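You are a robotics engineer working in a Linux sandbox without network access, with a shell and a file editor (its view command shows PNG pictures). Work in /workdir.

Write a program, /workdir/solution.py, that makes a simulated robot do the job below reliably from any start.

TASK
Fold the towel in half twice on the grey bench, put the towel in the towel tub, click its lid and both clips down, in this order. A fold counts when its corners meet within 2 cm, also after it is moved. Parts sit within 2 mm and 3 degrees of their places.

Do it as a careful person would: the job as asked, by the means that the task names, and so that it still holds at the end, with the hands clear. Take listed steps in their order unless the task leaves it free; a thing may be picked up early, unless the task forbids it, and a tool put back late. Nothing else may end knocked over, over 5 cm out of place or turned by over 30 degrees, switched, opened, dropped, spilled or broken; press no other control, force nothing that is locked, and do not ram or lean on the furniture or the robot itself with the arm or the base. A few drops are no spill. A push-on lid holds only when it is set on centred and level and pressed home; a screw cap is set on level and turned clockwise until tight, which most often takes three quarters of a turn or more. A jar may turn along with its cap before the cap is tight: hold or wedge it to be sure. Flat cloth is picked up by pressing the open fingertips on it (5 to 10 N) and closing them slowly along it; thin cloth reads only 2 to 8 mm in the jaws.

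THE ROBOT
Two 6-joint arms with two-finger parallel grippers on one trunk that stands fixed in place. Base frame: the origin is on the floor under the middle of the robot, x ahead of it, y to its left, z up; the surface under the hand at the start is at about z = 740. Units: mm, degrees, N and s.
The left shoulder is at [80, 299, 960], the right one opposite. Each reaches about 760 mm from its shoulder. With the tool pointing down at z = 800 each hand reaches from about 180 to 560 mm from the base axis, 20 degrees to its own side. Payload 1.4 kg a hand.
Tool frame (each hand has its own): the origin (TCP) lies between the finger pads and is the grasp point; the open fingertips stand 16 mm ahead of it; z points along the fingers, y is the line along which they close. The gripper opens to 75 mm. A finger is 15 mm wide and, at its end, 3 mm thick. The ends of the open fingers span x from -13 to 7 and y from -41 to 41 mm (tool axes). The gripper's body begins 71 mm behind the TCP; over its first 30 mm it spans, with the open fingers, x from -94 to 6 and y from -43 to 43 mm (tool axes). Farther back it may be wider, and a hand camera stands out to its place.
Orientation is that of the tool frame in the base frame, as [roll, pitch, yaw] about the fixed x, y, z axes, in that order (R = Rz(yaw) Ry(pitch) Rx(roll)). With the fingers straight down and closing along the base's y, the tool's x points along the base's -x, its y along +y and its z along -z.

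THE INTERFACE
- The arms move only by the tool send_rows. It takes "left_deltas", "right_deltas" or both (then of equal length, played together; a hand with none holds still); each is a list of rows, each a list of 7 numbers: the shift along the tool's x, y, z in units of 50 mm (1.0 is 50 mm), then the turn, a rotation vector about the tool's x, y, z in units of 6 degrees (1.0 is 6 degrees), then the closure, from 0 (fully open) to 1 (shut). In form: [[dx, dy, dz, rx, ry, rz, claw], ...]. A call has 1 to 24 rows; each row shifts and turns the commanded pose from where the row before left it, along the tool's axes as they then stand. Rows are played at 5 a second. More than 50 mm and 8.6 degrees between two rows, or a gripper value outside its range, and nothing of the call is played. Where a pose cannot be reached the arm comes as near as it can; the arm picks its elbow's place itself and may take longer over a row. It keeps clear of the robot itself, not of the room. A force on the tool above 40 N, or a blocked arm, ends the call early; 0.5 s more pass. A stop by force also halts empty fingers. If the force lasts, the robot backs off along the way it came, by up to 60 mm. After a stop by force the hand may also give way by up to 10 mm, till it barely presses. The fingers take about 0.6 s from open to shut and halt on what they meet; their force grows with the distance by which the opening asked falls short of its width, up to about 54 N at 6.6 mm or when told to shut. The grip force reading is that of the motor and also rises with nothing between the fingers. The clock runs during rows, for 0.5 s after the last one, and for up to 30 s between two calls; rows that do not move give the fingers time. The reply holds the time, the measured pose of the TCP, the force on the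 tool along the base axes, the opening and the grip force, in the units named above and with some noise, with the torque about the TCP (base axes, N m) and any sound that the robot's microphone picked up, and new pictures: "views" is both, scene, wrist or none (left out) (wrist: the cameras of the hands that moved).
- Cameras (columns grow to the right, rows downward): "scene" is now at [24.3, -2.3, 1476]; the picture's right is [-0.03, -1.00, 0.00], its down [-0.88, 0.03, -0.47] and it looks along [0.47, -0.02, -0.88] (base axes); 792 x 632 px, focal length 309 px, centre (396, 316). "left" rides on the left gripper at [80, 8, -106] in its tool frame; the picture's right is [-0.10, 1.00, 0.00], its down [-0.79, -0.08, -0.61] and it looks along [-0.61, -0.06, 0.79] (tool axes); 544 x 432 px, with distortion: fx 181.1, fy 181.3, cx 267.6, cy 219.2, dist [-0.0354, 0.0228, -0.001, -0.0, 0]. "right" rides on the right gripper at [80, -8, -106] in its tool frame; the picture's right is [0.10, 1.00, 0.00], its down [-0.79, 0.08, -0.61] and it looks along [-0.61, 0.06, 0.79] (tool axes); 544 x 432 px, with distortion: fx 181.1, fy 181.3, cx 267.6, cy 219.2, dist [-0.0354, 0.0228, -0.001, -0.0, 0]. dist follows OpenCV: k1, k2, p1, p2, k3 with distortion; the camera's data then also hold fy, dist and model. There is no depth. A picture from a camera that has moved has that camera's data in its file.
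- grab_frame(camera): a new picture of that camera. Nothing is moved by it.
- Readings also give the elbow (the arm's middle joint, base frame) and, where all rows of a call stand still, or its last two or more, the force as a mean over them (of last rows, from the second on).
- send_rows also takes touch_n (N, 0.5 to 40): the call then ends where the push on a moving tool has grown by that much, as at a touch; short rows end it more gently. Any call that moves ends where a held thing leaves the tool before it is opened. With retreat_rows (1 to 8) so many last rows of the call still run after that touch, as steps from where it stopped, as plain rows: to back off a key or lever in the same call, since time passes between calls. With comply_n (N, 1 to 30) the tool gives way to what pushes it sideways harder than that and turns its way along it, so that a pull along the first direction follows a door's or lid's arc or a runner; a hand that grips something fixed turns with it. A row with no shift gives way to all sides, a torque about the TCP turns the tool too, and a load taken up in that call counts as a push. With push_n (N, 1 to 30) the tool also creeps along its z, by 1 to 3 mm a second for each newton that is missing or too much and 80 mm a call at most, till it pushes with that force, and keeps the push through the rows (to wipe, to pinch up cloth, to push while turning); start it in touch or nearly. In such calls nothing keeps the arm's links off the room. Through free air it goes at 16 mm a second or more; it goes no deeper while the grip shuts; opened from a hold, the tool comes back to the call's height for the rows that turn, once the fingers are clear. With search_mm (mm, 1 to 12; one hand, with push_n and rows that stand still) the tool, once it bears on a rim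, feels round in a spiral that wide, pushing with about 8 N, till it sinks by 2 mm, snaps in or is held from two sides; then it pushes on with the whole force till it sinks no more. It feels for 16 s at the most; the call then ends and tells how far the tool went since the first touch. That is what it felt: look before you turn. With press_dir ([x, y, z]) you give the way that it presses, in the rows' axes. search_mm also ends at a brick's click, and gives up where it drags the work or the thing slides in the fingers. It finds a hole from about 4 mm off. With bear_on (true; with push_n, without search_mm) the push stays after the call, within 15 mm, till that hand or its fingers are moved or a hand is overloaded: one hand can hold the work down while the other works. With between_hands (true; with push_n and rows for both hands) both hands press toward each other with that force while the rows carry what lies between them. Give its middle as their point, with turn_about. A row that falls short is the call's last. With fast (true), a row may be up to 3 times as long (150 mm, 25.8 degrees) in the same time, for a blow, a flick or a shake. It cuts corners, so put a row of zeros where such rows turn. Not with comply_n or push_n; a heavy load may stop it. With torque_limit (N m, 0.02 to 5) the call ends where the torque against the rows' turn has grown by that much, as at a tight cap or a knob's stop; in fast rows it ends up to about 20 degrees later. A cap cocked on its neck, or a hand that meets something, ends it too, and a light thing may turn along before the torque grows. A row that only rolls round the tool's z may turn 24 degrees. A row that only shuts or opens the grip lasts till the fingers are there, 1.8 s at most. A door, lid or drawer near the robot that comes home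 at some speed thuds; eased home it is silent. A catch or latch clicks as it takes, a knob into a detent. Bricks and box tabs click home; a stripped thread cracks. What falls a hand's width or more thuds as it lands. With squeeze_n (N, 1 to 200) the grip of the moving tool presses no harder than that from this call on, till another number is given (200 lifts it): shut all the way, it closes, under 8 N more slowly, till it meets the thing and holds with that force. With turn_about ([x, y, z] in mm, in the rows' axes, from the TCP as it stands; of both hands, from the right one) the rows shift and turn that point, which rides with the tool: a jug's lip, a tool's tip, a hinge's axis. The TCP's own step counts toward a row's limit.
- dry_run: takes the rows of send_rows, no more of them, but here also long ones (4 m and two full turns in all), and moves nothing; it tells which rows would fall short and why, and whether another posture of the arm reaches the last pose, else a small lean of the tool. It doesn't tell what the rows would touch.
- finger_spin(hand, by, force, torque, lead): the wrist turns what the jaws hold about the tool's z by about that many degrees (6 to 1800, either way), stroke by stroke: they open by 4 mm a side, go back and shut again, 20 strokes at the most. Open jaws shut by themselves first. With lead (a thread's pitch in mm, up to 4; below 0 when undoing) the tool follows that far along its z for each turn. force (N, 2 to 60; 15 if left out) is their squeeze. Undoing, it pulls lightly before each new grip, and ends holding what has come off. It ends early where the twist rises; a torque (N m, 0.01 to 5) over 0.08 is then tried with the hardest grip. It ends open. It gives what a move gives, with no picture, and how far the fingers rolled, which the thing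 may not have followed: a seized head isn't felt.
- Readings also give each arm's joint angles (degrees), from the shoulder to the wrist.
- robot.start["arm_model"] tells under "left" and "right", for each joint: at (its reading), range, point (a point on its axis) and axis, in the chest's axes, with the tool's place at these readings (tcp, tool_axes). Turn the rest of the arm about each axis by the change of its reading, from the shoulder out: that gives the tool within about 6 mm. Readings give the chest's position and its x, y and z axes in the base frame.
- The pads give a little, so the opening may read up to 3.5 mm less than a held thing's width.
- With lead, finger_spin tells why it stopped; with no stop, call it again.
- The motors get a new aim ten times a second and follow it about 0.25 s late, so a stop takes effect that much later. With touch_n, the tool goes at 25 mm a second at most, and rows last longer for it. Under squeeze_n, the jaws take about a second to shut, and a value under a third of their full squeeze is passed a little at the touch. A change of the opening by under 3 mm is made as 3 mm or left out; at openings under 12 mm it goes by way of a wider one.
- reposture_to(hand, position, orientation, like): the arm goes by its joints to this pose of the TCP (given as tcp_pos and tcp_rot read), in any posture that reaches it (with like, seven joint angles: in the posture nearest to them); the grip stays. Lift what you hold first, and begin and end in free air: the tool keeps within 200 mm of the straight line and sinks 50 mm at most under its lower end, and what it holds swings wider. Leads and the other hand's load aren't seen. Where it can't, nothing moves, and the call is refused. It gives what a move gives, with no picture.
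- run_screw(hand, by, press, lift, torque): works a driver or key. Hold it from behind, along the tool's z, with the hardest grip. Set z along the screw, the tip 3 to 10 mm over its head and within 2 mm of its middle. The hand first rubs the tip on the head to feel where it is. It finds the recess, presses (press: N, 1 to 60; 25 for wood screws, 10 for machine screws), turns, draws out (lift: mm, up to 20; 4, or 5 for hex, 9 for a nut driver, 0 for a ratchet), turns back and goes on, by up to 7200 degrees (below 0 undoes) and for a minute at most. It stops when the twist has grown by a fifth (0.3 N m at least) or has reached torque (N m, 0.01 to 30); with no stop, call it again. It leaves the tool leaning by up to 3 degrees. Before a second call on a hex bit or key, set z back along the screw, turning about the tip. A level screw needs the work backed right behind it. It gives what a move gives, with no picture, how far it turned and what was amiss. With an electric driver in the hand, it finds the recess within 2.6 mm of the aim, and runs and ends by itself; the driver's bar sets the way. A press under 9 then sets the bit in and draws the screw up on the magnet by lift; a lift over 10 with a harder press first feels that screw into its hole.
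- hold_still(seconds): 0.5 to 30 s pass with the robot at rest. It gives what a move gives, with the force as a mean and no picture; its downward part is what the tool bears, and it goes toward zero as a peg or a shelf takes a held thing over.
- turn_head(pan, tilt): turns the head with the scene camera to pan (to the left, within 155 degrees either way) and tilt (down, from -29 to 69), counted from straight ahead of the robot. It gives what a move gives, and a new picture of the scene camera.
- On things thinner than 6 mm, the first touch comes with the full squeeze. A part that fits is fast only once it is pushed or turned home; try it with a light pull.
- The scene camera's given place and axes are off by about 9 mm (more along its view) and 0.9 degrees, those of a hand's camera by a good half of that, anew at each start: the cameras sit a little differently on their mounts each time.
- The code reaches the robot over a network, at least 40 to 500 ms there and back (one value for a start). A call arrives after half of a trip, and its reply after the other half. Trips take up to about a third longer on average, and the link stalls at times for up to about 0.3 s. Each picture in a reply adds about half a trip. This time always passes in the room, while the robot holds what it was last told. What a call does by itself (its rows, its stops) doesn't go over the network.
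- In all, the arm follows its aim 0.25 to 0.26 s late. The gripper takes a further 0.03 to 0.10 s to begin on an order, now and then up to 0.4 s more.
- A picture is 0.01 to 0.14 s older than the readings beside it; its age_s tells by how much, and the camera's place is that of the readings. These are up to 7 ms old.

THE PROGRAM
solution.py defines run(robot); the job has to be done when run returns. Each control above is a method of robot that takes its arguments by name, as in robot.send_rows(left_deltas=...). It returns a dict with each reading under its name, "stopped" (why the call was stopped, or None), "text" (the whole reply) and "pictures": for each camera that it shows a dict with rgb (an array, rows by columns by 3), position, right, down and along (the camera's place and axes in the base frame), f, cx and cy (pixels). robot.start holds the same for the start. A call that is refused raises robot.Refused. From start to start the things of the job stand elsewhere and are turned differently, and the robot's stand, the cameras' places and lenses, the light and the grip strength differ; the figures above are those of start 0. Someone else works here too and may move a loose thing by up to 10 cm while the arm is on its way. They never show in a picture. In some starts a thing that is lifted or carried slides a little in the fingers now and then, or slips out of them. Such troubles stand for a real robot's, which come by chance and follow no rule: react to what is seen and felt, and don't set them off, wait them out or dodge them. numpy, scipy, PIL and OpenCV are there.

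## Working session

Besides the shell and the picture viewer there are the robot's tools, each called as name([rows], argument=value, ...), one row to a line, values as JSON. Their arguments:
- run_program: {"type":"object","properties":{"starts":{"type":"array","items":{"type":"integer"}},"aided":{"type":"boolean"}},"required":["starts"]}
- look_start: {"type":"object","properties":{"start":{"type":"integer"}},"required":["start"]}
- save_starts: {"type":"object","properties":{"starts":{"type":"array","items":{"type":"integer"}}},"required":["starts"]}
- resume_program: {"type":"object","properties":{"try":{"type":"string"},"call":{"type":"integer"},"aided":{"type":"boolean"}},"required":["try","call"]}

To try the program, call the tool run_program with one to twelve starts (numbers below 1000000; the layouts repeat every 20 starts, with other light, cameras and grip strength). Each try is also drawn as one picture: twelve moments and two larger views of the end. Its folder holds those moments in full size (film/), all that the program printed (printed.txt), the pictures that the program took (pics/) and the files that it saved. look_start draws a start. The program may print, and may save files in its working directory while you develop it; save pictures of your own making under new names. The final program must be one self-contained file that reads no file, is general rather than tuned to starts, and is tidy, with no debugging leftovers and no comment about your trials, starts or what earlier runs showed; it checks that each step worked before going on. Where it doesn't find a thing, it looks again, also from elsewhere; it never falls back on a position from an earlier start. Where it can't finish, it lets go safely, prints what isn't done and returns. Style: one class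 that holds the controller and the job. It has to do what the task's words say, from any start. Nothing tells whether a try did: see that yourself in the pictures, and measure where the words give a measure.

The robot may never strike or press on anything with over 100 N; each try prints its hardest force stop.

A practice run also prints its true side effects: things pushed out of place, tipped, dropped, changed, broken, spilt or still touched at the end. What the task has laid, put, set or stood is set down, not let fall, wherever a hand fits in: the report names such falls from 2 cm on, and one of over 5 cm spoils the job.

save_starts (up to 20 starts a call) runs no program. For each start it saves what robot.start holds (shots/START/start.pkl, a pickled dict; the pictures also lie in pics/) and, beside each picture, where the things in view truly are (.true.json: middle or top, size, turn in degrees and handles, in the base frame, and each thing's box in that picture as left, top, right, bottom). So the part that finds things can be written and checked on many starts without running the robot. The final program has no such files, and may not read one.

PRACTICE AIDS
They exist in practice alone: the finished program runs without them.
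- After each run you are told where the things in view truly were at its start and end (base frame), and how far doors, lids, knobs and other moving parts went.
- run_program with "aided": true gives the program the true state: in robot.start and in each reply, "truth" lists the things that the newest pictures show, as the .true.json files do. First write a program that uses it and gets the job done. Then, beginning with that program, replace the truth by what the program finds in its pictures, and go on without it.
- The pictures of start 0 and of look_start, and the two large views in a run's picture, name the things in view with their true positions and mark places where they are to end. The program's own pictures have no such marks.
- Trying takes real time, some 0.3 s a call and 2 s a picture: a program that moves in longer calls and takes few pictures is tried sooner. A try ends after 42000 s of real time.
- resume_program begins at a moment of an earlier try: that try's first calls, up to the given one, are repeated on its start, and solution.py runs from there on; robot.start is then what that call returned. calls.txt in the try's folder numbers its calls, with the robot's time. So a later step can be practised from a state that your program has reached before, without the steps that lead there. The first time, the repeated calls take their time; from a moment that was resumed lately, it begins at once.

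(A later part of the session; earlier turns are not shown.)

```bash
cd /workdir/dev; sed -n 1,420p core.py
```

```text
"""Fold the towel twice, put it in its tub, and close the tub's lid and both clips."""
import re

import cv2
import numpy as np
from scipy import ndimage
from scipy.linalg import block_diag
from scipy.spatial.transform import Rotation

HANDS = ("left", "right")
SIDE = {"left": 1, "right": -1}
X, Y, Z = np.eye(3)
DOWN = np.diag([-1.0, 1.0, -1.0])
NO_FORCE = np.zeros(3)

# The robot. Lengths are in mm, angles in degrees, forces in N.
JOINTS = [0, 1, 3, 4, 5, 6]
STIFFNESS = np.array([80, 80, 80, 10, 10, 10]) * 1000 * np.pi / 180
LEAST_BEND = (-180, -180, 34, -180, 10, -180)
TIP = 16.0
FULL_OPENING = 75.0
EMPTY = 0.8
NEAREST = 295.0
CAMERA_MOUNT = {"left": (79.53, 7.81, -105.61), "right": (79.56, -7.79, -106.62)}
# Edges of the left gripper that its camera sees: the jaw they ride on, and their ends (tool frame, open).
GRIPPER_EDGES = np.array([
    (-1, 6.4, -44.4, -10.8, 6.4, -62.2, -54.0), (-1, -8.0, -37.4, 12.0, -53.7, -39.9, -39.5),
    (-1, 6.2, -40.4, 12.9, 6.2, -43.7, -5.5), (-1, -1.9, -62.2, -62.0, -36.4, -62.4, -61.8),
    (1, 6.2, 43.0, -7.1, 6.0, 59.1, -45.8), (1, -4.9, 37.3, 15.6, -45.5, 39.3, -30.1),
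    (1, 6.1, 40.8, 11.7, 6.1, 44.4, -8.8), (1, 4.7, 61.7, -50.8, 4.2, 62.2, -64.6),
    (1, 6.9, 24.9, -64.0, 6.8, 6.5, -64.0), (0, -0.7, -17.9, -70.4, -0.9, 0.0, -70.4),
    (0, -22.7, -36.9, -85.7, -44.8, -36.9, -85.7), (0, -28.5, 36.8, -85.8, -70.0, 37.0, -85.6)])

# The things of the job.
BENCH = 740.0
BENCH_THICKNESS = 29.0
TOWEL = (295.0, 358.0)
LID_SIZE = (234.0, 218.0, 16.0)
LID_PROFILE = ((0, 2), (0, 10), (1, 12), (3, 13))
HANDLE_GRIP = 21.0
CLIP_PIVOT = (119.0, 10.0)
CLIP_END = (154.0, 35.0)
SEAT = 49.0
TUB_RIM = (223.0, 207.0, 11.5)
TUB_WALL = 3.0
TUB_HEIGHT = 58.0

# How the towel is handled.
TOWEL_REACH = 410.0
PINCH_INSET = 39.0
PINCH_OPENING = 39.0
PINCH_SKEW = 10.0  # makes up for the way the towel's halves shear apart as they hang
PINCH_FORCE = 8.0
PLEAT = 1.5
SLIDE_FORCE = 4.0
PACKET_LENGTH = 175.0
HEM_SQUEEZE = 8
RAISED_CORNER = 6.0  # the held half's corner stands up, and so seems this much farther from the camera
LAYER_CREEP = 6.0  # the upper half is laid so much short, as it creeps out when the towel is laid in the tub
# By the number of layers: how far the hems overhang the bench, how far ahead of their middle they are gripped,
# and what the jaws may then read.
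OVERHANG = {2: 19.0, 4: 20.5}
HEM_GRIP = {2: -10.0, 4: 17.0}
THICKNESS = {2: (2.4, 5.0), 4: (3.85, 7.5)}

# What is estimated from the pictures, with how far each figure may be off before any is seen.
ARM_DOUBT = (1.0, 1.5, 2.0, 2.0, 1.5, 2.5, 0.5, 0.5, 0.5, 0.5)
DOUBTS = {"scene": (10, 10, 14, 1, 1, 1), "left": ARM_DOUBT, "right": ARM_DOUBT,
          "lid": (40, 40, 0.1, 0.05, 0.05, 8), "tub": (40, 40, 8)}
JOINT_PLAY = 0.2


def unit(v):
    v = np.asarray(v, float)
    return v / (np.linalg.norm(v, axis=-1, keepdims=True) + 1e-12)


def turned(vector):
    """The rotation matrix of a rotation vector in degrees."""
    return cv2.Rodrigues(np.radians(np.asarray(vector, float)))[0]


def turn_of(matrix):
    """The rotation vector, in degrees, of a rotation matrix."""
    return np.degrees(Rotation.from_matrix(matrix).as_rotvec())


def heading(v):
    return np.degrees(np.arctan2(v[1], v[0]))


def toward(angle):
    return np.array([np.cos(np.radians(angle)), np.sin(np.radians(angle)), 0.0])


def wrapped(angle, period):
    return (angle + period / 2) % period - period / 2


def facing(yaw=0.0, tilt=0.0, roll=0.0):
    """Fingers down, swung forward by tilt and to the left by roll, with the whole hand turned by yaw."""
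    return turned(Z * yaw) @ turned(X * roll) @ turned(Y * -tilt) @ DOWN


def over(point, height):
    return np.array([point[0], point[1], BENCH + height])


def rounded_rectangle(length, width, radius, per_side=24):
    """Points round a rounded rectangle, and their outward normals."""
    points, normals = [], []
    for k in range(4):
        a, b = (length, width) if k % 2 == 0 else (width, length)
        quarter = turned(Z * 90 * k)
        for t in np.linspace(-1, 1, per_side):
            points.append(quarter @ [a / 2, t * (b / 2 - radius), 0])
            normals.append(quarter @ X)
        for angle in (18, 36, 54, 72):
            points.append(quarter @ ([a / 2 - radius, b / 2 - radius, 0] + radius * toward(angle)))
            normals.append(quarter @ toward(angle))
    return np.array(points), np.array(normals)


def project(cam, points):
    local = (np.asarray(points, float) - cam["p"]) @ cam["R"]
    depth = np.maximum(local[..., 2], 1.0)
    x, y = local[..., 0] / depth, local[..., 1] / depth
    k1, k2, p1, p2, _ = cam["D"]
    r = x * x + y * y
    gain = 1 + k1 * r + k2 * r * r
    u = x * gain + 2 * p1 * x * y + p2 * (r + 2 * x * x)
    v = y * gain + p1 * (r + 2 * y * y) + 2 * p2 * x * y
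    return np.stack([u, v], -1) * np.diag(cam["K"])[:2] + cam["K"][:2, 2]


def on_plane(cam, pixels, z):
    """Where the rays through these pixels meet the level plane at z."""
    flat = cv2.undistortPointsIter(np.asarray(pixels, float).reshape(-1, 1, 2), cam["K"], cam["D"],
                                   None, None, (3, 30, 1e-6)).reshape(-1, 2)
    rays = np.c_[flat, np.ones(len(flat))] @ cam["R"].T
    return cam["p"] + rays * ((z - cam["p"][2]) / np.minimum(rays[:, 2], -0.01))[:, None]


def sample(image, pixels):
    if image.ndim == 3:
        return np.stack([sample(image[..., k], pixels) for k in range(3)], -1)
    return ndimage.map_coordinates(image, [pixels[..., 1], pixels[..., 0]], order=1, mode="nearest")


def in_picture(cam, pixels, margin=4):
    size = np.array(cam["image"].shape[1::-1])
    return ((pixels > margin) & (pixels < size - 1 - margin)).all(-1)


def white_balanced(rgb):
    """The picture with its grey parts made neutral and brought to a brightness of about 128."""
    image = rgb.astype(np.float32)
    some = image[::3, ::3].reshape(-1, 3)
    level = some.mean(1)
    grey = some[(level > 60) & (some.max(1) < 250) & (np.ptp(some, axis=1) < 0.25 * level)]
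    if len(grey) < 100:
        return image
    cast = np.median(grey / grey.mean(1, keepdims=True), 0)
    return image / cast * np.float32(128 / np.median(grey))


def tint(colours, name):
    """How much of the named colour each pixel has; over 1 where it plainly has it."""
    r, g, b = np.moveaxis(colours + 4, -1, 0)
    if name == "green":
        return np.minimum((g / r - 1) / 0.2, (g / b - 1) / 0.1)
    if name == "blue":
        return np.minimum(np.minimum((b / r - 1) / 0.4, (b / g - 1) / 0.2), (b - r) / 18)
    return np.minimum(np.minimum((g / b - 1) / 0.4, (g / r - 0.6) / 0.08), r / g)


def patches(view, colour):
    """The pixels round each sizeable patch of this colour, anticlockwise, the largest patch first."""
    mask = (tint(cv2.GaussianBlur(view["image"], (0, 0), 0.8), colour) > 1).astype(np.uint8)
    mask = cv2.morphologyEx(mask, cv2.MORPH_OPEN, np.ones((3, 3), np.uint8))
    found = sorted(cv2.findContours(mask, cv2.RETR_EXTERNAL, cv2.CHAIN_APPROX_NONE)[0], key=cv2.contourArea)[::-1]
    return [patch[:, 0] for patch in found if cv2.contourArea(patch) > max(150, cv2.contourArea(found[0]) / 12)]


def area(outline):
    return cv2.contourArea(np.float32(outline[:, :2]))


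def extent(outline, origin, yaw, lane):
    """How far an outline reaches from the origin, backward and forward along yaw, within a lane this wide."""
    local = (outline - origin) @ turned(Z * yaw)
    inside = local[np.abs(local[:, 1]) < lane / 2, 0]
    return (inside.min(), inside.max()) if len(inside) else (np.nan, np.nan)


def corners_of(outline, yaw):
    """The near right, far right, far left and near left corner of an outline, looking along yaw."""
    return outline[(outline @ np.transpose([toward(yaw + a) for a in (-135, -45, 45, 135)])).argmax(0)]


def box_round(outline):
    """The middle, the turn, and the two sizes of the smallest rectangle round an outline."""
    turn = wrapped(cv2.minAreaRect(np.float32(outline[:, :2]))[2], 90)
    local = outline @ turned(Z * turn)
    return turned(Z * turn) @ (local.min(0) + local.max(0)) / 2, turn, np.ptp(local, axis=0)[:2]


def peak(strength, offsets, border):
    """The offset of each row's highest value, between samples, and that value (0 where it is no peak)."""
    j = strength[:, border:-border].argmax(1) + border
    before, top, after = (strength[np.arange(len(j)), j + k] for k in (-1, 0, 1))
    shift = np.clip(0.5 * (before - after) / (before - 2 * top + after - 1e-9), -1, 1)
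    return offsets[j] + shift * (offsets[1] - offsets[0]), top * (top >= np.maximum(before, after))


def across(cam, points, tangents):
    """The pixels of points on an outline that runs anticlockwise, and its outward normals in the picture."""
    pixels = project(cam, points)
    along = unit(project(cam, points + tangents) - pixels)
    return pixels, along[:, ::-1] * [-1, 1]


def colour_edges(cam, pixels, normals, reach, colour):
    """Where, along each normal, the colour gives way to the grey of bench, wall or tub."""
    offsets = np.arange(-reach - 3, reach + 3.1, 0.5)
    strips = sample(cam["image"], pixels[:, None] + normals[:, None] * offsets[:, None])
    chroma = strips @ {"blue": (-1, 0, 1), "green": (-0.6, 1, -0.4), "yellow": (0.5, 0.5, -1)}[colour]
    offset, strength = peak(-ndimage.gaussian_filter1d(chroma, 1.6, axis=1, order=1), offsets, 6)
    found = pixels + normals * offset[:, None]
    inner, outer = sample(cam["image"], found - 3 * normals), sample(cam["image"], found + 3.5 * normals)
    grey = (np.ptp(outer, axis=1) < 0.2 * outer.mean(1)) & (outer.mean(1) > 60)
    return found, (strength > 0) & (tint(inner, colour) > 1) & grey & in_picture(cam, found)


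def pale_rims(cam, pixels, normals, reach, widths):
    """Where, along each normal, a pale line of about this width in pixels stands out.

    Close by, one of its edges will do, since it merges with a brightly lit floor or bench behind it."""
    offsets = np.arange(-reach - 2, reach + 2.1, 0.5)
    grey = cv2.GaussianBlur(cam["image"].min(2), (0, 0), 0.6)

    def shades(offsets):
        return [sample(grey, pixels[:, None] + normals[:, None] * (offsets + k * (widths[:, None] / 2 + 1.5))[..., None])
                for k in (-1, 0, 1)]

    before, middle, after = shades(offsets)
    line, strength = peak(ndimage.gaussian_filter1d(middle - np.maximum(before, after), 1, axis=1), offsets, 4)
    merged = np.maximum(before, after) > 0.9 * np.median(middle.max(1))
    edge, slope = peak(np.abs(ndimage.gaussian_filter1d(middle, 1, axis=1, order=1)) * merged, offsets, 2)
    before, _, after = shades(edge[:, None])
    found = pixels + normals * np.where(strength > 4, line, edge + np.sign(after - before)[:, 0] * (widths / 2 + 0.2))[:, None]
    return found, ((strength > 4) | (slope > 3) & (reach < 5)) & (sample(grey, found) > 90) & in_picture(cam, found)


def robust_step(misses, x, active, prior, information, tolerance):
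    """One linearised, outlier-proof least-squares step; gives the new x, its information, and the misses."""
    r = misses(x)
    slopes = np.zeros((len(r), len(x)))
    for k in active:
        slopes[:, k] = (misses(x + 1e-3 * (np.arange(len(x)) == k)) - r) / 1e-3
    step = np.zeros(len(x))
    for width in tolerance * np.array([8, 4, 2, 1.5, 1, 1, 1]):
        weighted = slopes.T / (1 + ((r + slopes @ step) / width) ** 2) ** 2
        total = weighted @ slopes + information
        step = -np.linalg.solve(total, weighted @ r + information @ (x - prior))
    return x + step, total, r + slopes @ step


class TowelPacker:
    """The controller and the job. Poses are those of the fingertips, where they truly are."""

    def __init__(self, robot):
        self.robot = robot
        self.reply = robot.start
        chest = np.array(robot.start["chest position"], float)
        self.arms = {}
        for hand in HANDS:
            model = robot.start["arm_model"][hand]
            axes = turned(turn_of(np.array(model["tool_axes"]).T))
            self.arms[hand] = dict(
                at=np.array(model["at"])[JOINTS], range=np.array(model["range"])[JOINTS],
                points=np.array(model["point"])[JOINTS] + chest, axes=unit(model["axis"])[JOINTS],
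                tip=model["tcp"] + chest + TIP * axes[:, 2], R=axes)
        ends = np.cumsum([len(d) for d in DOUBTS.values()])
        self.slots = {name: np.arange(end - len(DOUBTS[name]), end) for name, end in zip(DOUBTS, ends)}
        self.state = np.zeros(ends[-1])
        self.covariance = np.diag(np.concatenate(list(DOUBTS.values())) ** 2.0)
        self.mounts, self.sent, self.aim = {}, {}, {}
        self.heard = ""
        self.tracing = self.bench = self.homes = self.grip = self.held = None
        self.sides, self.layers = {}, 1
        self.hems = self.hem_tilt = self.drape = None
        for hand in HANDS:
            self.take_over(hand, robot.start[hand + "_opening"])

    # ---- Kinematics ----

    def forward(self, hand, q):
        """The fingertips' pose at these joint angles, with each joint's point and axis."""
        arm = self.arms[hand]
        R, shift, points, axes = np.eye(3), np.zeros(3), [], []
        for point, axis, angle in zip(arm["points"], arm["axes"], q - arm["at"]):
            points.append(R @ point + shift)
            axes.append(R @ axis)
            R = R @ turned(axis * angle)
            shift = points[-1] - R @ point
        return R @ arm["tip"] + shift, R @ arm["R"], np.array(points), np.array(axes)

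    def inverse(self, hand, p, R, q):
        """The joint angles near q that give this pose, and by how much they miss it; the hand's lean gives way first."""
        low, high = np.maximum(self.arms[hand]["range"][:, 0] + 3, LEAST_BEND), self.arms[hand]["range"][:, 1] - 3
        for _ in range(40):
            now, axes_now, points, axes = self.forward(hand, q)
            miss = np.r_[p - now, 70 * np.radians(turn_of(R @ axes_now.T))]
            slopes = np.vstack([np.cross(axes, now - points).T, 70 * axes.T])
            for _ in range(2):
                step = np.degrees(np.linalg.solve(slopes.T @ slopes + 9 * np.eye(6), slopes.T @ miss))
                slopes[:, ((q <= low) & (step < 0)) | ((q >= high) & (step > 0))] = 0
            if np.abs(step).max() < 0.005:
                break
            q = np.clip(q + step * min(1, 20 / np.abs(step).max()), low, high)
        return q, np.linalg.norm(miss)

    def read_pose(self, hand):
        R = Rotation.from_euler("xyz", self.reply[hand + "_tcp_rot"], degrees=True).as_matrix()
        return self.reply[hand + "_tcp_pos"] + TIP * R[:, 2], R

    def joints(self, hand):
        return self.inverse(hand, *self.read_pose(hand), np.array(self.reply[hand + "_joint angles"])[JOINTS])[0]

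    def joint_errors(self, hand, q, state):
        """True joint angles less the read ones: an offset each, and a sag under the arm's weight."""
        tip, R, points, axes = self.forward(hand, q)
        levers = -np.cross(axes, tip - R @ [40, 0, 120] - points)[1:5, 2] / [300, 300, 100, 100]
        figures = state[self.slots[hand]]
        return figures[:6] + np.r_[0, figures[6:] * levers, 0]

    def pose(self, hand):
        q = self.joints(hand)
        return self.forward(hand, q + self.joint_errors(hand, q, self.state))[:2]

    # ---- Motion ----

    def take_over(self, hand, opening, force=NO_FORCE):
        """Go on from where the hand is, as the robot does at the start and where a call is cut short."""
        p, R = self.pose(hand)
        self.aim[hand] = dict(p=p, R=R, opening=opening, force=force)
        self.sent[hand] = self.order(hand, self.aim[hand], self.joints(hand))[0] if force.any() else self.read_pose(hand)

    def order(self, hand, aim, q):
        """The pose to ask for so that the soft arm stands at the aim and pushes with the aim's force."""
        q, _ = self.inverse(hand, aim["p"], aim["R"], q)
        tip, _, points, axes = self.forward(hand, q)
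        wound = np.cross(axes, tip - points) @ aim["force"] / STIFFNESS
        return self.forward(hand, q - self.joint_errors(hand, q, self.state) + wound)[:2], q

    def move(self, step=30.0, turn=7.0, hold=0, squeeze=None, **paths):
        """Lead the named hands through their waypoints; what a waypoint leaves out stays.

        Gives False where a hand loses what it holds on the way, or presses too hard."""
        paths = {hand: path if isinstance(path, list) else [path] for hand, path in paths.items()}
        aims = [{hand: self.aim[hand] for hand in paths}]
        for k in range(max(map(len, paths.values()))):
            old = aims[-1]
            new = {hand: {**old[hand], **path[min(k, len(path) - 1)]} for hand, path in paths.items()}
            turns = {hand: turn_of(new[hand]["R"] @ old[hand]["R"].T) for hand in paths}
            count = int(np.ceil(max(max(np.linalg.norm(new[h]["p"] - old[h]["p"]) / step,
                                        np.linalg.norm(new[h]["force"] - old[h]["force"]) / 2.0,
                                        np.linalg.norm(turns[h]) / turn, 1) for h in paths) - 1e-6))
            for t in np.arange(1, count + 1) / count:
                aims.append({h: {key: turned(turns[h] * t) @ value if key == "R" else value + (new[h][key] - value) * t
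                                 for key, value in old[h].items()} for h in paths})
        aims = aims[1:] + aims[-1:] * hold
        while aims:
            played = self.play(aims[:24], dict(squeeze_n=squeeze) if squeeze else {})
            if "left the tool" in self.reply["text"]:
                if min(map(self.opening, paths)) < EMPTY:
                    return False
            elif self.reply["stopped"]:
                if any(aim["force"].any() for aim in aims[played - 1].values()):
                    return False
                raise RuntimeError(f"the arm was stopped: {self.reply['stopped']}")
            aims = aims[played:] or aims[-1:] * bool(self.reply["stopped"])
        return True

    def play(self, aims, options):
        """Send one call's worth of aims. Gives how many of them were played."""
        rows = {}
        for hand in aims[0]:
            q, rows[hand + "_deltas"] = self.joints(hand), []
            p, R = self.sent[hand]
            for aim in aims:
                (to_p, to_R), q = self.order(hand, aim[hand], q)
                shift, turn = R.T @ (to_p - TIP * to_R[:, 2] - p) + TIP * Z, turn_of(R.T @ to_R)
                part = 1 / max(1, np.linalg.norm(shift) / 49.5, np.linalg.norm(turn) / 8.5)
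                claw = np.clip(1 - aim[hand]["opening"] / FULL_OPENING, 0, 1)
                rows[hand + "_deltas"].append(np.r_[shift * part / 50, turn * part / 6, claw].tolist())
                tcp, R = p + R @ (shift * part - TIP * Z), R @ turned(turn * part)
                p = tcp + TIP * R[:, 2]
            self.sent[hand], self.aim[hand] = (p, R), aims[-1][hand]
        self.reply = self.robot.send_rows(**rows, **options)
        self.heard += " ".join(re.findall(r"heard.*", self.reply["text"]))
        cut = re.search(r"(?:stopped in|out of reach.*?) row (\d+)", self.reply["text"])
        played, stopped = max(1, int(cut[1])) if cut else len(aims), self.reply["stopped"]
        if stopped:
            self.sent = {hand: self.read_pose(hand) for hand in HANDS}
        if cut or stopped:
            for hand, aim in aims[played - 1].items():
                self.take_over(hand, self.aim[hand]["opening"], NO_FORCE if stopped else aim["force"])
        return played

    def opening(self, hand):
        return self.reply[hand + "_opening"]

    def reaches(self, hand, p, R):
        q, miss = self.inverse(hand, p, R, np.array([0, 30, 80, 60, 90, 0.0]))
        return miss < 0.5 and q[2] > 46 and abs(q[3]) < 78 and 15 < q[4] < 165 and abs(q[5]) < 114

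    def attitude(self, hand, points, yaw, tilt=0, roll=0):
        """The hand's axes, tilted as little more than asked as it takes to reach all these points."""
```

```bash
cd /workdir/dev; sed -n 420,600p core.py
```

```text
        """The hand's axes, tilted as little more than asked as it takes to reach all these points."""
        for more in range(0, 60, 3):
            R = facing(yaw, tilt + more, roll)
            if all(self.reaches(hand, p, R) for p in points):
                return R
        raise RuntimeError(f"the {hand} hand cannot reach {np.round(points[0])}")

    def waypoint(self, hand, p, yaw, tilt=0, roll=0):
        return dict(p=p, R=self.attitude(hand, [p], yaw, tilt, roll), force=NO_FORCE)

    def travel(self, **goals):
        """Go to these waypoints over everything that stands on the bench, and come to rest.

        A hand that ends far off has lost count in a call that was cut short, and goes on from where it is."""
        paths = {}
        for hand, goal in goals.items():
            start = self.aim[hand]["p"]
            level = max(start[2], goal["p"][2], BENCH + min(130, np.linalg.norm(goal["p"] - start)))
            paths[hand] = [dict(p=np.r_[start[:2], min(level, BENCH + 130)] if start[2] < BENCH + 130 else start),
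                           {**goal, "p": np.r_[goal["p"][:2], min(level, goal["p"][2] + 70)]}, goal]
        self.move(45, 8, hold=2, **paths)
        for hand, goal in goals.items():
            if np.linalg.norm(self.read_pose(hand)[0] - self.sent[hand][0]) > 8:
                self.sent[hand] = self.read_pose(hand)
                self.move(hold=3, **{hand: goal})

    def park(self, *hands):
        self.travel(**{hand: dict(p=np.array([260, 560 * SIDE[hand], 980.0]), R=facing(50 * SIDE[hand])) for hand in hands})

    def release(self, *hands, opening=FULL_OPENING, lift=80):
        """Stop pressing, open the jaws, and rise."""
        self.move(25, hold=1, **{hand: [dict(force=NO_FORCE), dict(opening=opening), {}, dict(p=self.aim[hand]["p"] + Z * lift)]
                                 for hand in hands})

    # ---- Cameras ----

    def view(self, name, picture=None):
        """A picture of the named camera, a new one unless it is given, with what is needed to place it."""
        picture = picture or self.robot.grab_frame(camera=name)["pictures"][name]
        K = np.array([[picture["f"], 0, picture["cx"]], [0, picture.get("fy", picture["f"]), picture["cy"]], [0, 0, 1]])
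        R = turned(turn_of(np.array([picture["right"], picture["down"], picture["along"]]).T))
        view = dict(name=name, K=K, D=np.array(picture.get("dist", [0] * 5), float), R=R,
                    p=np.array(picture["position"], float), image=white_balanced(picture["rgb"]))
        if name in HANDS:
            view.update(q=self.joints(name), play=np.zeros(6))
            if name not in self.mounts:
                self.find_mount(view)
        return view

    def camera(self, view, state=None):
        """The view, placed where its camera truly was."""
        state = np.r_[self.state, view.get("play", np.zeros(6))] if state is None else state
        name = view["name"]
        if name == "scene":
            error = state[self.slots[name]]
            return {**view, "p": view["p"] + view["R"] @ error[:3], "R": view["R"] @ turned(error[3:])}
        p, R = self.forward(name, view["q"] + self.joint_errors(name, view["q"], state) + state[-6:])[:2]
        return {**view, "p": p + R @ self.mounts[name][0], "R": R @ self.mounts[name][1]}

    def find_mount(self, view):
        """Find how a hand's camera sits on it from the edges of the gripper in its picture."""
        hand = view["name"]
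        R, p = self.read_pose(hand)[1].T @ view["R"], np.array(CAMERA_MOUNT[hand])
        jaws = GRIPPER_EDGES[:, :1] * Y * (self.reply[hand + "_opening"] - FULL_OPENING) / 2
        mirror = (1, 1, 1) if hand == "left" else (1, -1, 1)
        first, last = (GRIPPER_EDGES[:, 1:4] + jaws) * mirror, (GRIPPER_EDGES[:, 4:] + jaws) * mirror
        points, tangents = np.linspace(first, last, 7).reshape(-1, 3), np.tile(unit(last - first), (7, 1))
        image = np.sqrt(view["image"] * 255)

        def placed(x):
            return {**view, "p": p + x[:3], "R": turned(x[3:]) @ R}

        normals = across(placed(np.zeros(6)), points, tangents)[1]
        down, right = np.gradient(cv2.GaussianBlur(image, (0, 0), 1.5), axis=(0, 1))
        shifts = np.stack(np.meshgrid(*[np.arange(-14.4, 14.5, 1.2)] * 3), -1).reshape(-1, 3)
        pixels = np.rint(project(placed(np.zeros(6)), points - shifts[:, None])).astype(int)
        u, v = np.moveaxis(np.clip(pixels, 0, np.array(image.shape[1::-1]) - 1), -1, 0)
        contrast = np.linalg.norm(right[v, u] * normals[:, :1] + down[v, u] * normals[:, 1:], axis=-1)
        x = np.r_[shifts[np.minimum(contrast, 15).sum(1).argmax()], 0, 0, 0]
        for reach in (4, 3, 2, 1.5):
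            pixels, normals = across(placed(x), points, tangents)
            offsets = np.arange(-reach - 2, reach + 2.1, 0.5)
            strips = sample(image, pixels[:, None] + normals[:, None] * offsets[:, None])
            slope = np.linalg.norm(ndimage.gaussian_filter1d(strips, 1.6, axis=1, order=1), axis=-1)
            offset, strength = peak(slope, offsets, 4)
            x = robust_step(lambda x: (((project(placed(x), points) - pixels) * normals).sum(1) - offset)[strength > 3] * 2,
                            x, range(6), 0, np.diag(np.array([4, 4, 4, 0.35, 0.35, 0.35]) ** -2.0), reach)[0]
        self.mounts[hand] = (placed(x)["p"] - TIP * Z, placed(x)["R"])

    def outlines(self, view, colour, height):
        """The outlines of the patches of this colour, laid on the plane so high over the bench."""
        return [on_plane(self.camera(view), patch, BENCH + height) for patch in patches(view, colour)]

    # ---- The estimate of cameras, arms and things ----

    def suppose(self, name, value, doubt=None):
        """Forget what was known of a thing, and start again from a rough place."""
        slot = self.slots[name]
        self.state[slot] = value
        self.covariance[slot, :] = self.covariance[:, slot] = 0
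        self.covariance[slot, slot] = np.square(doubt or DOUBTS[name])

    def lid_pose(self, state=None):
        """The middle of the lid's underside, and its axes, of which x runs from clip to clip."""
        x, y, height, roll, pitch, yaw = (self.state if state is None else state)[self.slots["lid"]]
        return over((x, y), height), turned((roll, pitch, 0)) @ turned(Z * yaw)

    def lid_edges(self, cam, state, reach):
        ring, outward = rounded_rectangle(*LID_SIZE)
        rings = np.array([ring - outward * inset + Z * height for inset, height in LID_PROFILE])
        p, R = self.lid_pose(state)
        normals = across(cam, rings[0] @ R.T + p, np.cross(Z, outward) @ R.T)[1]
        outermost = (project(cam, rings @ R.T + p) * normals).sum(2).argmax(0)
        local = rings[outermost, np.arange(len(ring))]

        def model(state):
            p, R = self.lid_pose(state)
            return local @ R.T + p

        return model, normals, *colour_edges(cam, project(cam, model(state)), normals, reach, "blue"), 1.0

    def tub_pose(self, state=None):
        """The middle of the tub's rim, and its axes, of which x runs from catch to catch."""
        x, y, yaw = (self.state if state is None else state)[self.slots["tub"]]
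        return over((x, y), TUB_HEIGHT), turned(Z * yaw)

    def tub_edges(self, cam, state, reach):
        ring, outward = rounded_rectangle(*TUB_RIM)

        def model(state, local=ring):
            p, R = self.tub_pose(state)
            return local @ R.T + p

        pixels, normals = across(cam, model(state), np.cross(Z, outward) @ self.tub_pose(state)[1].T)
        widths = np.abs(((project(cam, model(state, ring + TUB_WALL * outward)) - pixels) * normals).sum(1))
        return model, normals, *pale_rims(cam, pixels, normals, reach, widths), 1.0

    def towel_edges(self, cam, state, reach):
        view, traced, normals = self.tracing

        def model(state, pixels=traced):
            return on_plane(self.camera(view, state), pixels, BENCH + 1.5)

        pixels, normals = across(cam, model(state), model(state, traced + normals[:, ::-1] * [1, -1]) - model(state))
        return model, normals, *colour_edges(cam, pixels, normals, reach, "green"), 3.0

    def refine(self, view, things, reaches, enough=0.2):
        """Fit the things' outlines to a picture. Where enough of one fits, learn from it and give that share, else 0."""
        prior = np.r_[self.state, np.zeros(6)]
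        information = block_diag(np.linalg.inv(self.covariance), np.eye(6) / JOINT_PLAY ** 2)
        active = np.concatenate([slot for name, slot in self.slots.items() if name in ("scene", view["name"], *things)]
                                + [len(self.state) + np.arange(6)])
        state = prior
        for reach in reaches:
            cam, parts = self.camera(view, state), []
            for name in things:
                model, normals, found, good, roughness = getattr(self, name + "_edges")(cam, state, reach)
                points = model(state)
                per_mm = np.linalg.norm([((project(cam, points + axis) - project(cam, points)) * normals).sum(1)
                                         for axis in (X, Y, Z)], axis=0)
                parts.append((model, good, found[good], (normals / np.hypot(1.0, roughness * per_mm)[:, None])[good]))

            def misses(state):
                cam = self.camera(view, state)
                return np.concatenate([((project(cam, model(state)[good]) - found) * scaled).sum(1)
                                       for model, good, found, scaled in parts])

            state, total, rest = robust_step(misses, state, active, prior, information, max(reach / 4, 0.8))
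        rests = np.split(rest, np.cumsum([part[1].sum() for part in parts]))
        share = max((np.abs(r) < 0.7).sum() / len(part[1]) for r, part in zip(rests, parts))
        if share < enough:
            return 0
        self.state, view["play"] = state[:-6], state[-6:]
        self.covariance = np.linalg.inv(total)[:-6, :-6]
        return share
```

```bash
cd /workdir/dev; sed -n 1,340p job.py
```

```text
    # ---- Finding things ----

    def find_lid(self, view, height=0.0):
        outlines = self.outlines(view, "blue", height + 10)
        if not outlines or not 0.6 < area(outlines[0]) / (LID_SIZE[0] * LID_SIZE[1]) < 1.4:
            return False
        centre, _, yaw = cv2.minAreaRect(np.float32(outlines[0][:, :2]))
        cam, yellow = self.camera(view), tint(view["image"], "yellow").clip(0, 1)
        clips = np.array([(side * x, y, 0) for side in (-1, 1) for x in range(110, 155, 4) for y in (-20, 0, 20)])
        yaw = max((yaw, yaw + 90), key=lambda a: sample(
            yellow, project(cam, clips @ turned(Z * a).T + over(centre, height + 12))).sum())
        self.suppose("lid", (*centre, height, 0, 0, yaw))
        return self.refine(view, ("lid",), (4, 2, 2))

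    def find_closed_lid(self, view):
        return self.find_lid(view, SEAT)

    def find_tub(self, view):
        """Find the white tub by its thin pale rim, with a darker wall below it; the edges of lid and towel do not count."""
        cell, half = 2.5, 64
        grey = cv2.GaussianBlur(view["image"].min(2), (0, 0), 0.6)
        soft = cv2.GaussianBlur(view["image"], (0, 0), 0.8)
        clear = cv2.dilate(np.maximum(tint(soft, "blue"), tint(soft, "green")), np.ones((7, 7))) < 1
        palest = np.clip((grey / cv2.dilate(grey + 1, np.ones((11, 11))) - 0.8) / 0.12, 0, 1) * (grey > 90) * clear
        thin = np.clip(grey - cv2.GaussianBlur(grey, (0, 0), 1.6), 0, 8) * palest
        grid = np.stack(np.broadcast_arrays(*np.ogrid[150:1000:cell, -450:750:cell], BENCH + TUB_HEIGHT), -1)
        rim, wall = project(self.camera(view), [grid, grid - Z * 20])
        darker = 1 - sample(grey, wall) / (sample(grey, rim) + 1)
        plan = np.float32(sample(thin, rim) * np.clip(0.5 + 10 * darker, 0, 1))
        best, place = 1.2, None
        for yaw in np.arange(-45, 135, 2.0):
            ring = (rounded_rectangle(*TUB_RIM)[0] @ turned(Z * yaw).T)[:, 1::-1] / cell + half
            shape = cv2.polylines(np.zeros((2 * half + 1,) * 2, np.uint8), [np.int32(ring * 16)], True, 255, 1, cv2.LINE_AA, 4)
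            shape = shape.astype(np.float32) / float(shape.sum())
            _, score, _, (j, i) = cv2.minMaxLoc(cv2.filter2D(plan, -1, shape - cv2.GaussianBlur(shape, (0, 0), 3)))
            if score > best:
                best, place = score, np.r_[grid[i, j, :2], yaw]
        if place is None:
            return False
        self.suppose("tub", place)
        return self.refine(view, ("tub",), (3, 2, 1.5), 0.58)

    def find_towel(self, view):
        """Keep the towel's outline in this picture, also as a landmark for the hands' cameras."""
        found = patches(view, "green")
        if not found:
            return False
        outline = ndimage.gaussian_filter1d(found[0].astype(float), 3, axis=0, mode="wrap")
        chosen = np.linspace(1, len(outline) - 2, 90).astype(int)
        normals = unit(outline[chosen + 1] - outline[chosen - 1])[:, ::-1] * [-1, 1]
        pixels, good = colour_edges(view, outline[chosen], normals, 2, "green")
        self.tracing = view, pixels[good], normals[good]
        return good.sum() > 10

    def look_for(self, *things):
        """Find these things with the head's camera, turning the head where one is not seen."""
        ahead = np.array(self.robot.start["head pan, tilt"], float)
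        for k, turn in enumerate(((0, 0), (20, -8), (-20, -8), (0, 6), (0, -16))):
            if k:
                pan, tilt = np.clip(ahead + turn, (-150, 0), (150, 68)).tolist()
                self.reply = self.robot.turn_head(pan=pan, tilt=tilt)
            view = self.view("scene")
            things = [name for name in things if not getattr(self, "find_" + name)(view)]
            if not things:
                return
        raise RuntimeError("cannot find the " + " or the ".join(things))

    def find_bench_end(self, view, near):
        """Find the bench's right end, to the right of a point on its top, as the line where the picture turns dark."""
        cam, offsets = self.camera(view), np.arange(-10, 180.0)
        shade = np.log(cv2.GaussianBlur(view["image"].min(2), (0, 0), 0.7) + 10)
        best, bench = 0.05, None
        for yaw in np.arange(-10, 10.1, 0.25):
            grid = near + np.linspace(-140, 140, 29)[:, None, None] * toward(yaw) + offsets[:, None] * toward(yaw - 90)
            drop = -ndimage.gaussian_filter1d(sample(shade, project(cam, grid)), 1.2, axis=1, order=1)
            (offset,), (strength,) = peak(np.sort(drop, 0)[:20].mean(0, keepdims=True), offsets, 3)
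            if strength > best:
                beyond = max(0, (cam["p"] - near) @ toward(yaw - 90) - offset)
                side_face = beyond * BENCH_THICKNESS / (cam["p"][2] - BENCH)
                best, bench = strength, (near + toward(yaw - 90) * (offset - side_face), yaw)
        self.bench = bench or self.bench
        return self.bench is not None

    def spot(self, x, inset, height=0.0):
        """The point so far ahead of the robot and so far in from the bench's right end."""
        end, yaw = self.bench
        return over(end + toward(yaw) * (x - end[0]) + toward(yaw + 90) * inset, height)

    def place_of(self, points):
        """The reverse of spot."""
        end, yaw = self.bench
        return (points - end) @ turned(Z * yaw) + X * end[0]

    def near_limit(self):
        """How near to the robot the fingertips may work; the bench reaches at least as near as the lid does."""
        return max(NEAREST, self.homes["lid"][0][0] - LID_SIZE[1] / 2)

    def lid_outline(self):
        """The places on the bench of the corners of the lid and of its open clips."""
        lid, R = self.lid_pose()
        corners = [(a * x, b * y, 0) for a in (-1, 1) for b in (-1, 1) for x, y in (CLIP_END, np.array(LID_SIZE[:2]) / 2)]
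        return self.place_of(corners @ R.T + lid)

    def see_towel(self, view, height=2.0):
        """All of the towel's outline that a picture shows; the fingertips' place where it shows none."""
        return np.concatenate(self.outlines(view, "green", height) or [[over(view["p"], height)]])

    def see_side(self, view, height=2.0):
        """The two corners of the towel on the camera's side of a hand, first the one toward the hand's y."""
        return corners_of(self.see_towel(view, height), heading(self.pose(view["name"])[1][:, 0]))[1:3]

    def survey(self):
        """Find everything, and learn how the cameras and the arms are off from seeing it three ways."""
        first_views = [self.view(hand, self.robot.start["pictures"][hand]) for hand in HANDS]
        self.park(*HANDS)
        self.look_for("lid", "tub", "towel")
        for view in first_views:
            self.refine(view, ("lid", "towel"), (40, 25, 15, 8, 4, 2), 0.1)
        self.homes = dict(lid=self.lid_pose(), tub=self.tub_pose())

    # ---- The towel ----

    def press(self, **points):
        """Press the open fingertips on the cloth at these points."""
        self.move(15, **{hand: [dict(force=NO_FORCE), dict(p=over(self.aim[hand]["p"], 13)), dict(p=p + Z * 12),
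                                dict(p=p + Z * 5), dict(p=p), dict(force=-Z * PINCH_FORCE)] for hand, p in points.items()})

    def pinch(self, *hands):
        """Close the pressing fingertips in small steps, and from rest at the last, so that the cloth is not jerked."""
        widest = self.aim[hands[0]]["opening"]
        steps = np.linspace(widest, 0, int(widest / 3.3), endpoint=False)[1:]
        self.move(**{hand: [dict(p=self.aim[hand]["p"] + Z * 0.6 * (1 - k % 2), opening=opening)
                            for k, opening in enumerate([*steps, steps[-1], steps[-1], 0])] for hand in hands})

    def pinch_place(self, hand):
        """Where on the towel's midline this hand pinches, and the midline's heading from there."""
        middle = self.sides[hand].mean(0)
        inward = heading(np.mean(list(self.sides.values()), (0, 1)) - middle)
        return over(middle + toward(inward) * PINCH_INSET, 1), inward

    def hover(self, **rolls):
        """Bring these hands over their sides of the towel, so rolled. Gives their views."""
        goals = {}
        for hand, roll in rolls.items():
            p, inward = self.pinch_place(hand)
            goals[hand] = dict(self.waypoint(hand, p + Z * 50, inward + PINCH_SKEW, 0, roll), opening=PINCH_OPENING)
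        self.travel(**goals)
        return {hand: self.view(hand) for hand in rolls}

    def see_sides(self, **rolls):
        self.sides.update({hand: self.see_side(view) for hand, view in self.hover(**rolls).items()})

    def approach_towel(self):
        """Bring the hands over the open towel, set their cameras by its outline, and find the bench's end."""
        for _ in range(3):
            corners = corners_of(self.see_towel(self.tracing[0]), 0)
            self.sides = {"right": corners[:2], "left": corners[2:]}
            if area(corners) > 0.75 * TOWEL[0] * TOWEL[1]:
                views = self.hover(left=0, right=0)
                if all(self.refine(view, ("towel",), (25, 15, 8, 4, 2), 0.15) for view in views.values()):
                    self.sides = {hand: self.see_side(view) for hand, view in views.items()}
                    if self.find_bench_end(views["right"], over(self.sides["right"].mean(0), 0)):
                        return
            self.park(*HANDS)
            self.look_for("towel")
        raise RuntimeError("the towel does not lie open near the bench's end")

    def slack(self, hand):
        """How much of the towel's side lies in wrinkles."""
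        return TOWEL[0] - np.linalg.norm(np.subtract(*self.sides[hand]))

    def drag_towel(self, hand, p, shift):
        """Drag the open towel under the fingertips from p by this shift, while the other hand makes room."""
        place, inward = self.pinch_place(hand)
        above = place + Z * 70
        R = self.attitude(hand, [above, p + Z * 70, p + shift + Z * 30], inward + 90 * SIDE[hand])
        paths = {other: dict(p=self.aim[other]["p"] + (-30, 140 * SIDE[other], 60)) for other in HANDS}
        paths[hand] = [dict(p=above, R=R, opening=FULL_OPENING), dict(p=p + Z * 70)]
        self.move(40, 8, hold=1, **paths)
        self.move(12, **{hand: [dict(p=p + Z * 10), dict(p=p), dict(force=-Z * 3), dict(force=unit(shift) * 2.5 - Z * 3),
                                dict(p=p + shift), dict(force=NO_FORCE), dict(p=p + shift + Z * 30)]})
        self.move(40, **{hand: dict(p=above)})

    def draw_near(self):
        """Drag the towel by its near hem where it lies too far off."""
        near, far = np.mean([self.sides["right"], self.sides["left"][::-1]], 0)
        p = over(near + unit(far - near) * 25, 1)
        stroke = min((near[0] + far[0]) / 2 - TOWEL_REACH, p[0] - self.near_limit())
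        if stroke > 30:
            self.drag_towel("right", p - Y * 20, -X * stroke)
            self.sides = {hand: side - X * (stroke - 12) for hand, side in self.sides.items()}
            self.see_sides(left=0, right=0)

    def can_drag(self, hand, p):
        """Whether the hand reaches this point on the bench, with the arm clear of the robot's trunk."""
        swing = heading(p - self.arms[hand]["points"][0])
        return p[0] > NEAREST - 5 and abs(swing) < 58 and self.reaches(hand, p + Z * 70, facing(0, 40))

    def smooth(self, side):
        """Draw the wrinkles out of one side of the towel by dragging its far or its near hem outward."""
        (middle, inward), slack = self.pinch_place(side), self.slack(side)
        ahead, middle = toward(inward + 90 * SIDE[side]), middle + toward(inward) * 70
        for hand in sorted(HANDS, key=lambda hand: hand != side):
            for outward in (ahead, -ahead) if middle[0] < TOWEL_REACH + 20 else (-ahead, ahead):
                p, shift = middle + outward * ((TOWEL[0] - slack) / 2 - 25), outward * min(slack + 18, 50)
                if self.can_drag(hand, p + shift):
                    self.drag_towel(hand, p, shift)
                    self.sides[side] += outward * 20
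                    return
        raise RuntimeError(f"cannot reach the hems to smooth the towel's {side} side")

    def see_pinch(self, hand):
        """How long the towel is where the fingertips stand, how far along the hand's y its middle lies from them,
        and how deep a notch its side has there."""
        tip, view = self.pose(hand)[0], self.view(hand)
        height = tip[2] - BENCH - 1
        corners, outline = self.see_side(view, height), self.see_towel(view, height)
        along = heading(corners[0] - corners[1])
        back, forth = extent(outline, tip, along, 12)
        margin = np.fmin.reduce([extent(outline, tip + toward(along) * k, along + 90, 4)[1] for k in range(-20, 21, 2)])
        return forth - back, (back + forth) / 2, (corners.mean(0) - tip) @ toward(along + 90) - margin

    def press_midline(self, *hands):
        """Press the fingertips on the towel's midline, and set them down anew where they are seen to be off it.

        Gives how long the towel is there."""
        points, seen = {hand: self.pinch_place(hand)[0] for hand in hands}, {}
        for _ in range(4):
            if points:
                self.press(**points)
                seen.update({hand: self.see_pinch(hand) for hand in points})
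                points = {hand: over(p + self.aim[hand]["R"][:, 1] * np.clip(seen[hand][1], -20, 20), 1)
                          for hand, p in points.items() if abs(seen[hand][1]) > 1.2 and abs(seen[hand][0] - TOWEL[0]) < 35}
        return {hand: length for hand, (length, _, _) in seen.items()}

    def pinch_midline(self):
        """Pinch up the towel half way along its left and its right side, in pleats that run straight to the hem.

        A hand that gathers too much of one half has dragged it with the lower fingertip: it is rolled the other way."""
        rolls, free = dict(left=-0.6, right=0.0), list(HANDS)
        for attempt in range(8):
            for _ in range(3):
                side = max(free, key=self.slack)
                if self.slack(side) > 9:
                    for hand in set(HANDS) - set(free):
                        self.release(hand, opening=55, lift=50)
                        free.append(hand)
                    self.smooth(side)
                    self.see_sides(**rolls)
            lengths = self.press_midline(*free)
            self.pinch(*free)
            for hand, before in lengths.items():
                length, off, notch = self.see_pinch(hand)
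                if abs(off) > 7:
                    rolls[hand] = rolls[hand] / 2 - 1.5 * np.sign(off)
                elif self.opening(hand) > PLEAT and before - length < PINCH_OPENING + 4:
                    if abs(off) < 4 + attempt / 4 and notch < 15 + attempt:
                        free.remove(hand)
            if not free:
                return
            self.release(*free, opening=55, lift=50)
            self.see_sides(**{hand: rolls[hand] for hand in free})
        raise RuntimeError("cannot pinch up the middle of the towel")

    def first_fold(self):
        """Lift the towel by its midline, so that its halves hang together, and lay it down as a strip."""
        self.approach_towel()
        self.draw_near()
        self.pinch_midline()
        tips = {hand: self.place_of(self.pose(hand)[0]) for hand in HANDS}
        insets = {"right": PINCH_INSET + 4 - OVERHANG[2]}
        insets["left"] = insets["right"] + np.linalg.norm(tips["left"] - tips["right"])
        start = self.near_limit()

        def at(hand, x, height, inset=None):
            p = self.spot(x, insets[hand] if inset is None else inset, height)
            return self.waypoint(hand, p, self.bench[1] - 90 * SIDE[hand])

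        self.move(20, hold=1, **{hand: [dict(force=NO_FORCE), at(hand, x, 90, inset), at(hand, x - 25, 150, inset),
                                        at(hand, start, 155)] for hand, (x, inset, _) in tips.items()})
        self.move(14, **{hand: [at(hand, start + x, height) for x, height in ((15, 133), (65, 108), (163, 10), (173, 8))]
                         for hand in HANDS})
        self.move(15, hold=1, **{hand: [dict(opening=30), {}, at(hand, start + 203, 14), at(hand, start + 203, 60)]
                                 for hand in HANDS})
        self.layers, self.hems = 2, (np.array([start + 110, -OVERHANG[2], 0]), 0)
        self.park("left")
        self.see_folded()

    def see_folded(self):
        """Check the folded towel's size, and keep the place and turn of its hems. Gives the place of its middle."""
        hems, expected = self.hems
        x, inset, _ = hems + toward(expected + 90) * 50
        self.travel(right=dict(self.waypoint("right", self.spot(x + 25, inset, 110), self.bench[1]), opening=FULL_OPENING))
        middle, turn, size = box_round(self.place_of(self.see_towel(self.view("right"), 1.5 * self.layers)))
        turn = expected + 45 + wrapped(turn + 90 * (size[0] > size[1]) - expected - 45, 180)
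        width, length = sorted(size)
        stagger = 0 if self.layers == 2 else length - PACKET_LENGTH
        self.hems = middle + toward(turn + 90) * (stagger - length / 2), turn
        droops = self.hems[0][1] < -10
        if abs(width - TOWEL[0] / 2) > 28 or not (0.6 if droops else 0.84) < length * self.layers / 2 / TOWEL[1] < 1.16:
            raise RuntimeError("the corners of the towel do not meet")
        return middle

    def slide_folded(self, start, end, first_yaw, last_yaw):
        """Slide the folded towel under the fingertips from one place to another, while the hand turns."""
        start, end = (self.spot(*place[:2], 1.5 * self.layers) for place in (start, end))
        way = [dict(p=p, R=facing(self.bench[1] + yaw)) for p, yaw in zip(np.linspace(start, end, 3), np.linspace(first_yaw, last_yaw, 3))]
        drag = unit(end - start) * SLIDE_FORCE / 2 / (1 + abs(last_yaw - first_yaw) / 45)
        self.move(20, 8, right=[dict(way[0], p=start + Z * 50), dict(p=start + Z * 15)])
        self.move(8, right=[way[0], dict(force=-Z * SLIDE_FORCE), dict(force=drag - Z * SLIDE_FORCE), *way[1:], {},
                            dict(force=NO_FORCE), dict(p=end + Z * 24)])

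    def slide_to_edge(self, overhang):
        """Slide the folded towel until its hems, on average, stand out so far over the bench's end, and square to it."""
        for _ in range(3):
            hems, turn = self.hems
            if abs(hems[1] + overhang) < 3.5 and abs(turn) < 4:
                return
            behind = max(overhang, -hems[1]) + FULL_OPENING / 2 + 16
            self.slide_folded(hems + toward(turn + 90) * behind - X * 5, (hems[0] - 5, behind - overhang + 1), turn, 0)
            self.see_folded()

    def hem_way(self, *places, turn=0.0):
        """Waypoints for the hand that holds the hems, from places on the bench with a height and a roll each."""
        return [self.waypoint("right", self.spot(x, inset, height), self.bench[1] + turn, self.hem_tilt, roll)
                for x, inset, height, roll in places]

    def take_hems(self):
        """Grip all layers by their faces where they overhang the bench, and lift them a little.

        Too thin a grip means too little overhang; too thick a one, so much that the hems droop and crumple.
        Gives how far ahead the hand is, and where it holds, from the middle of the hems."""
        overhang, (thinnest, thickest) = OVERHANG[self.layers], THICKNESS[self.layers]

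        def holds_all():
            return thinnest < self.opening("right") < thickest

        for height in (2, 0, -2, 2, 0):
            self.slide_to_edge(overhang)
```

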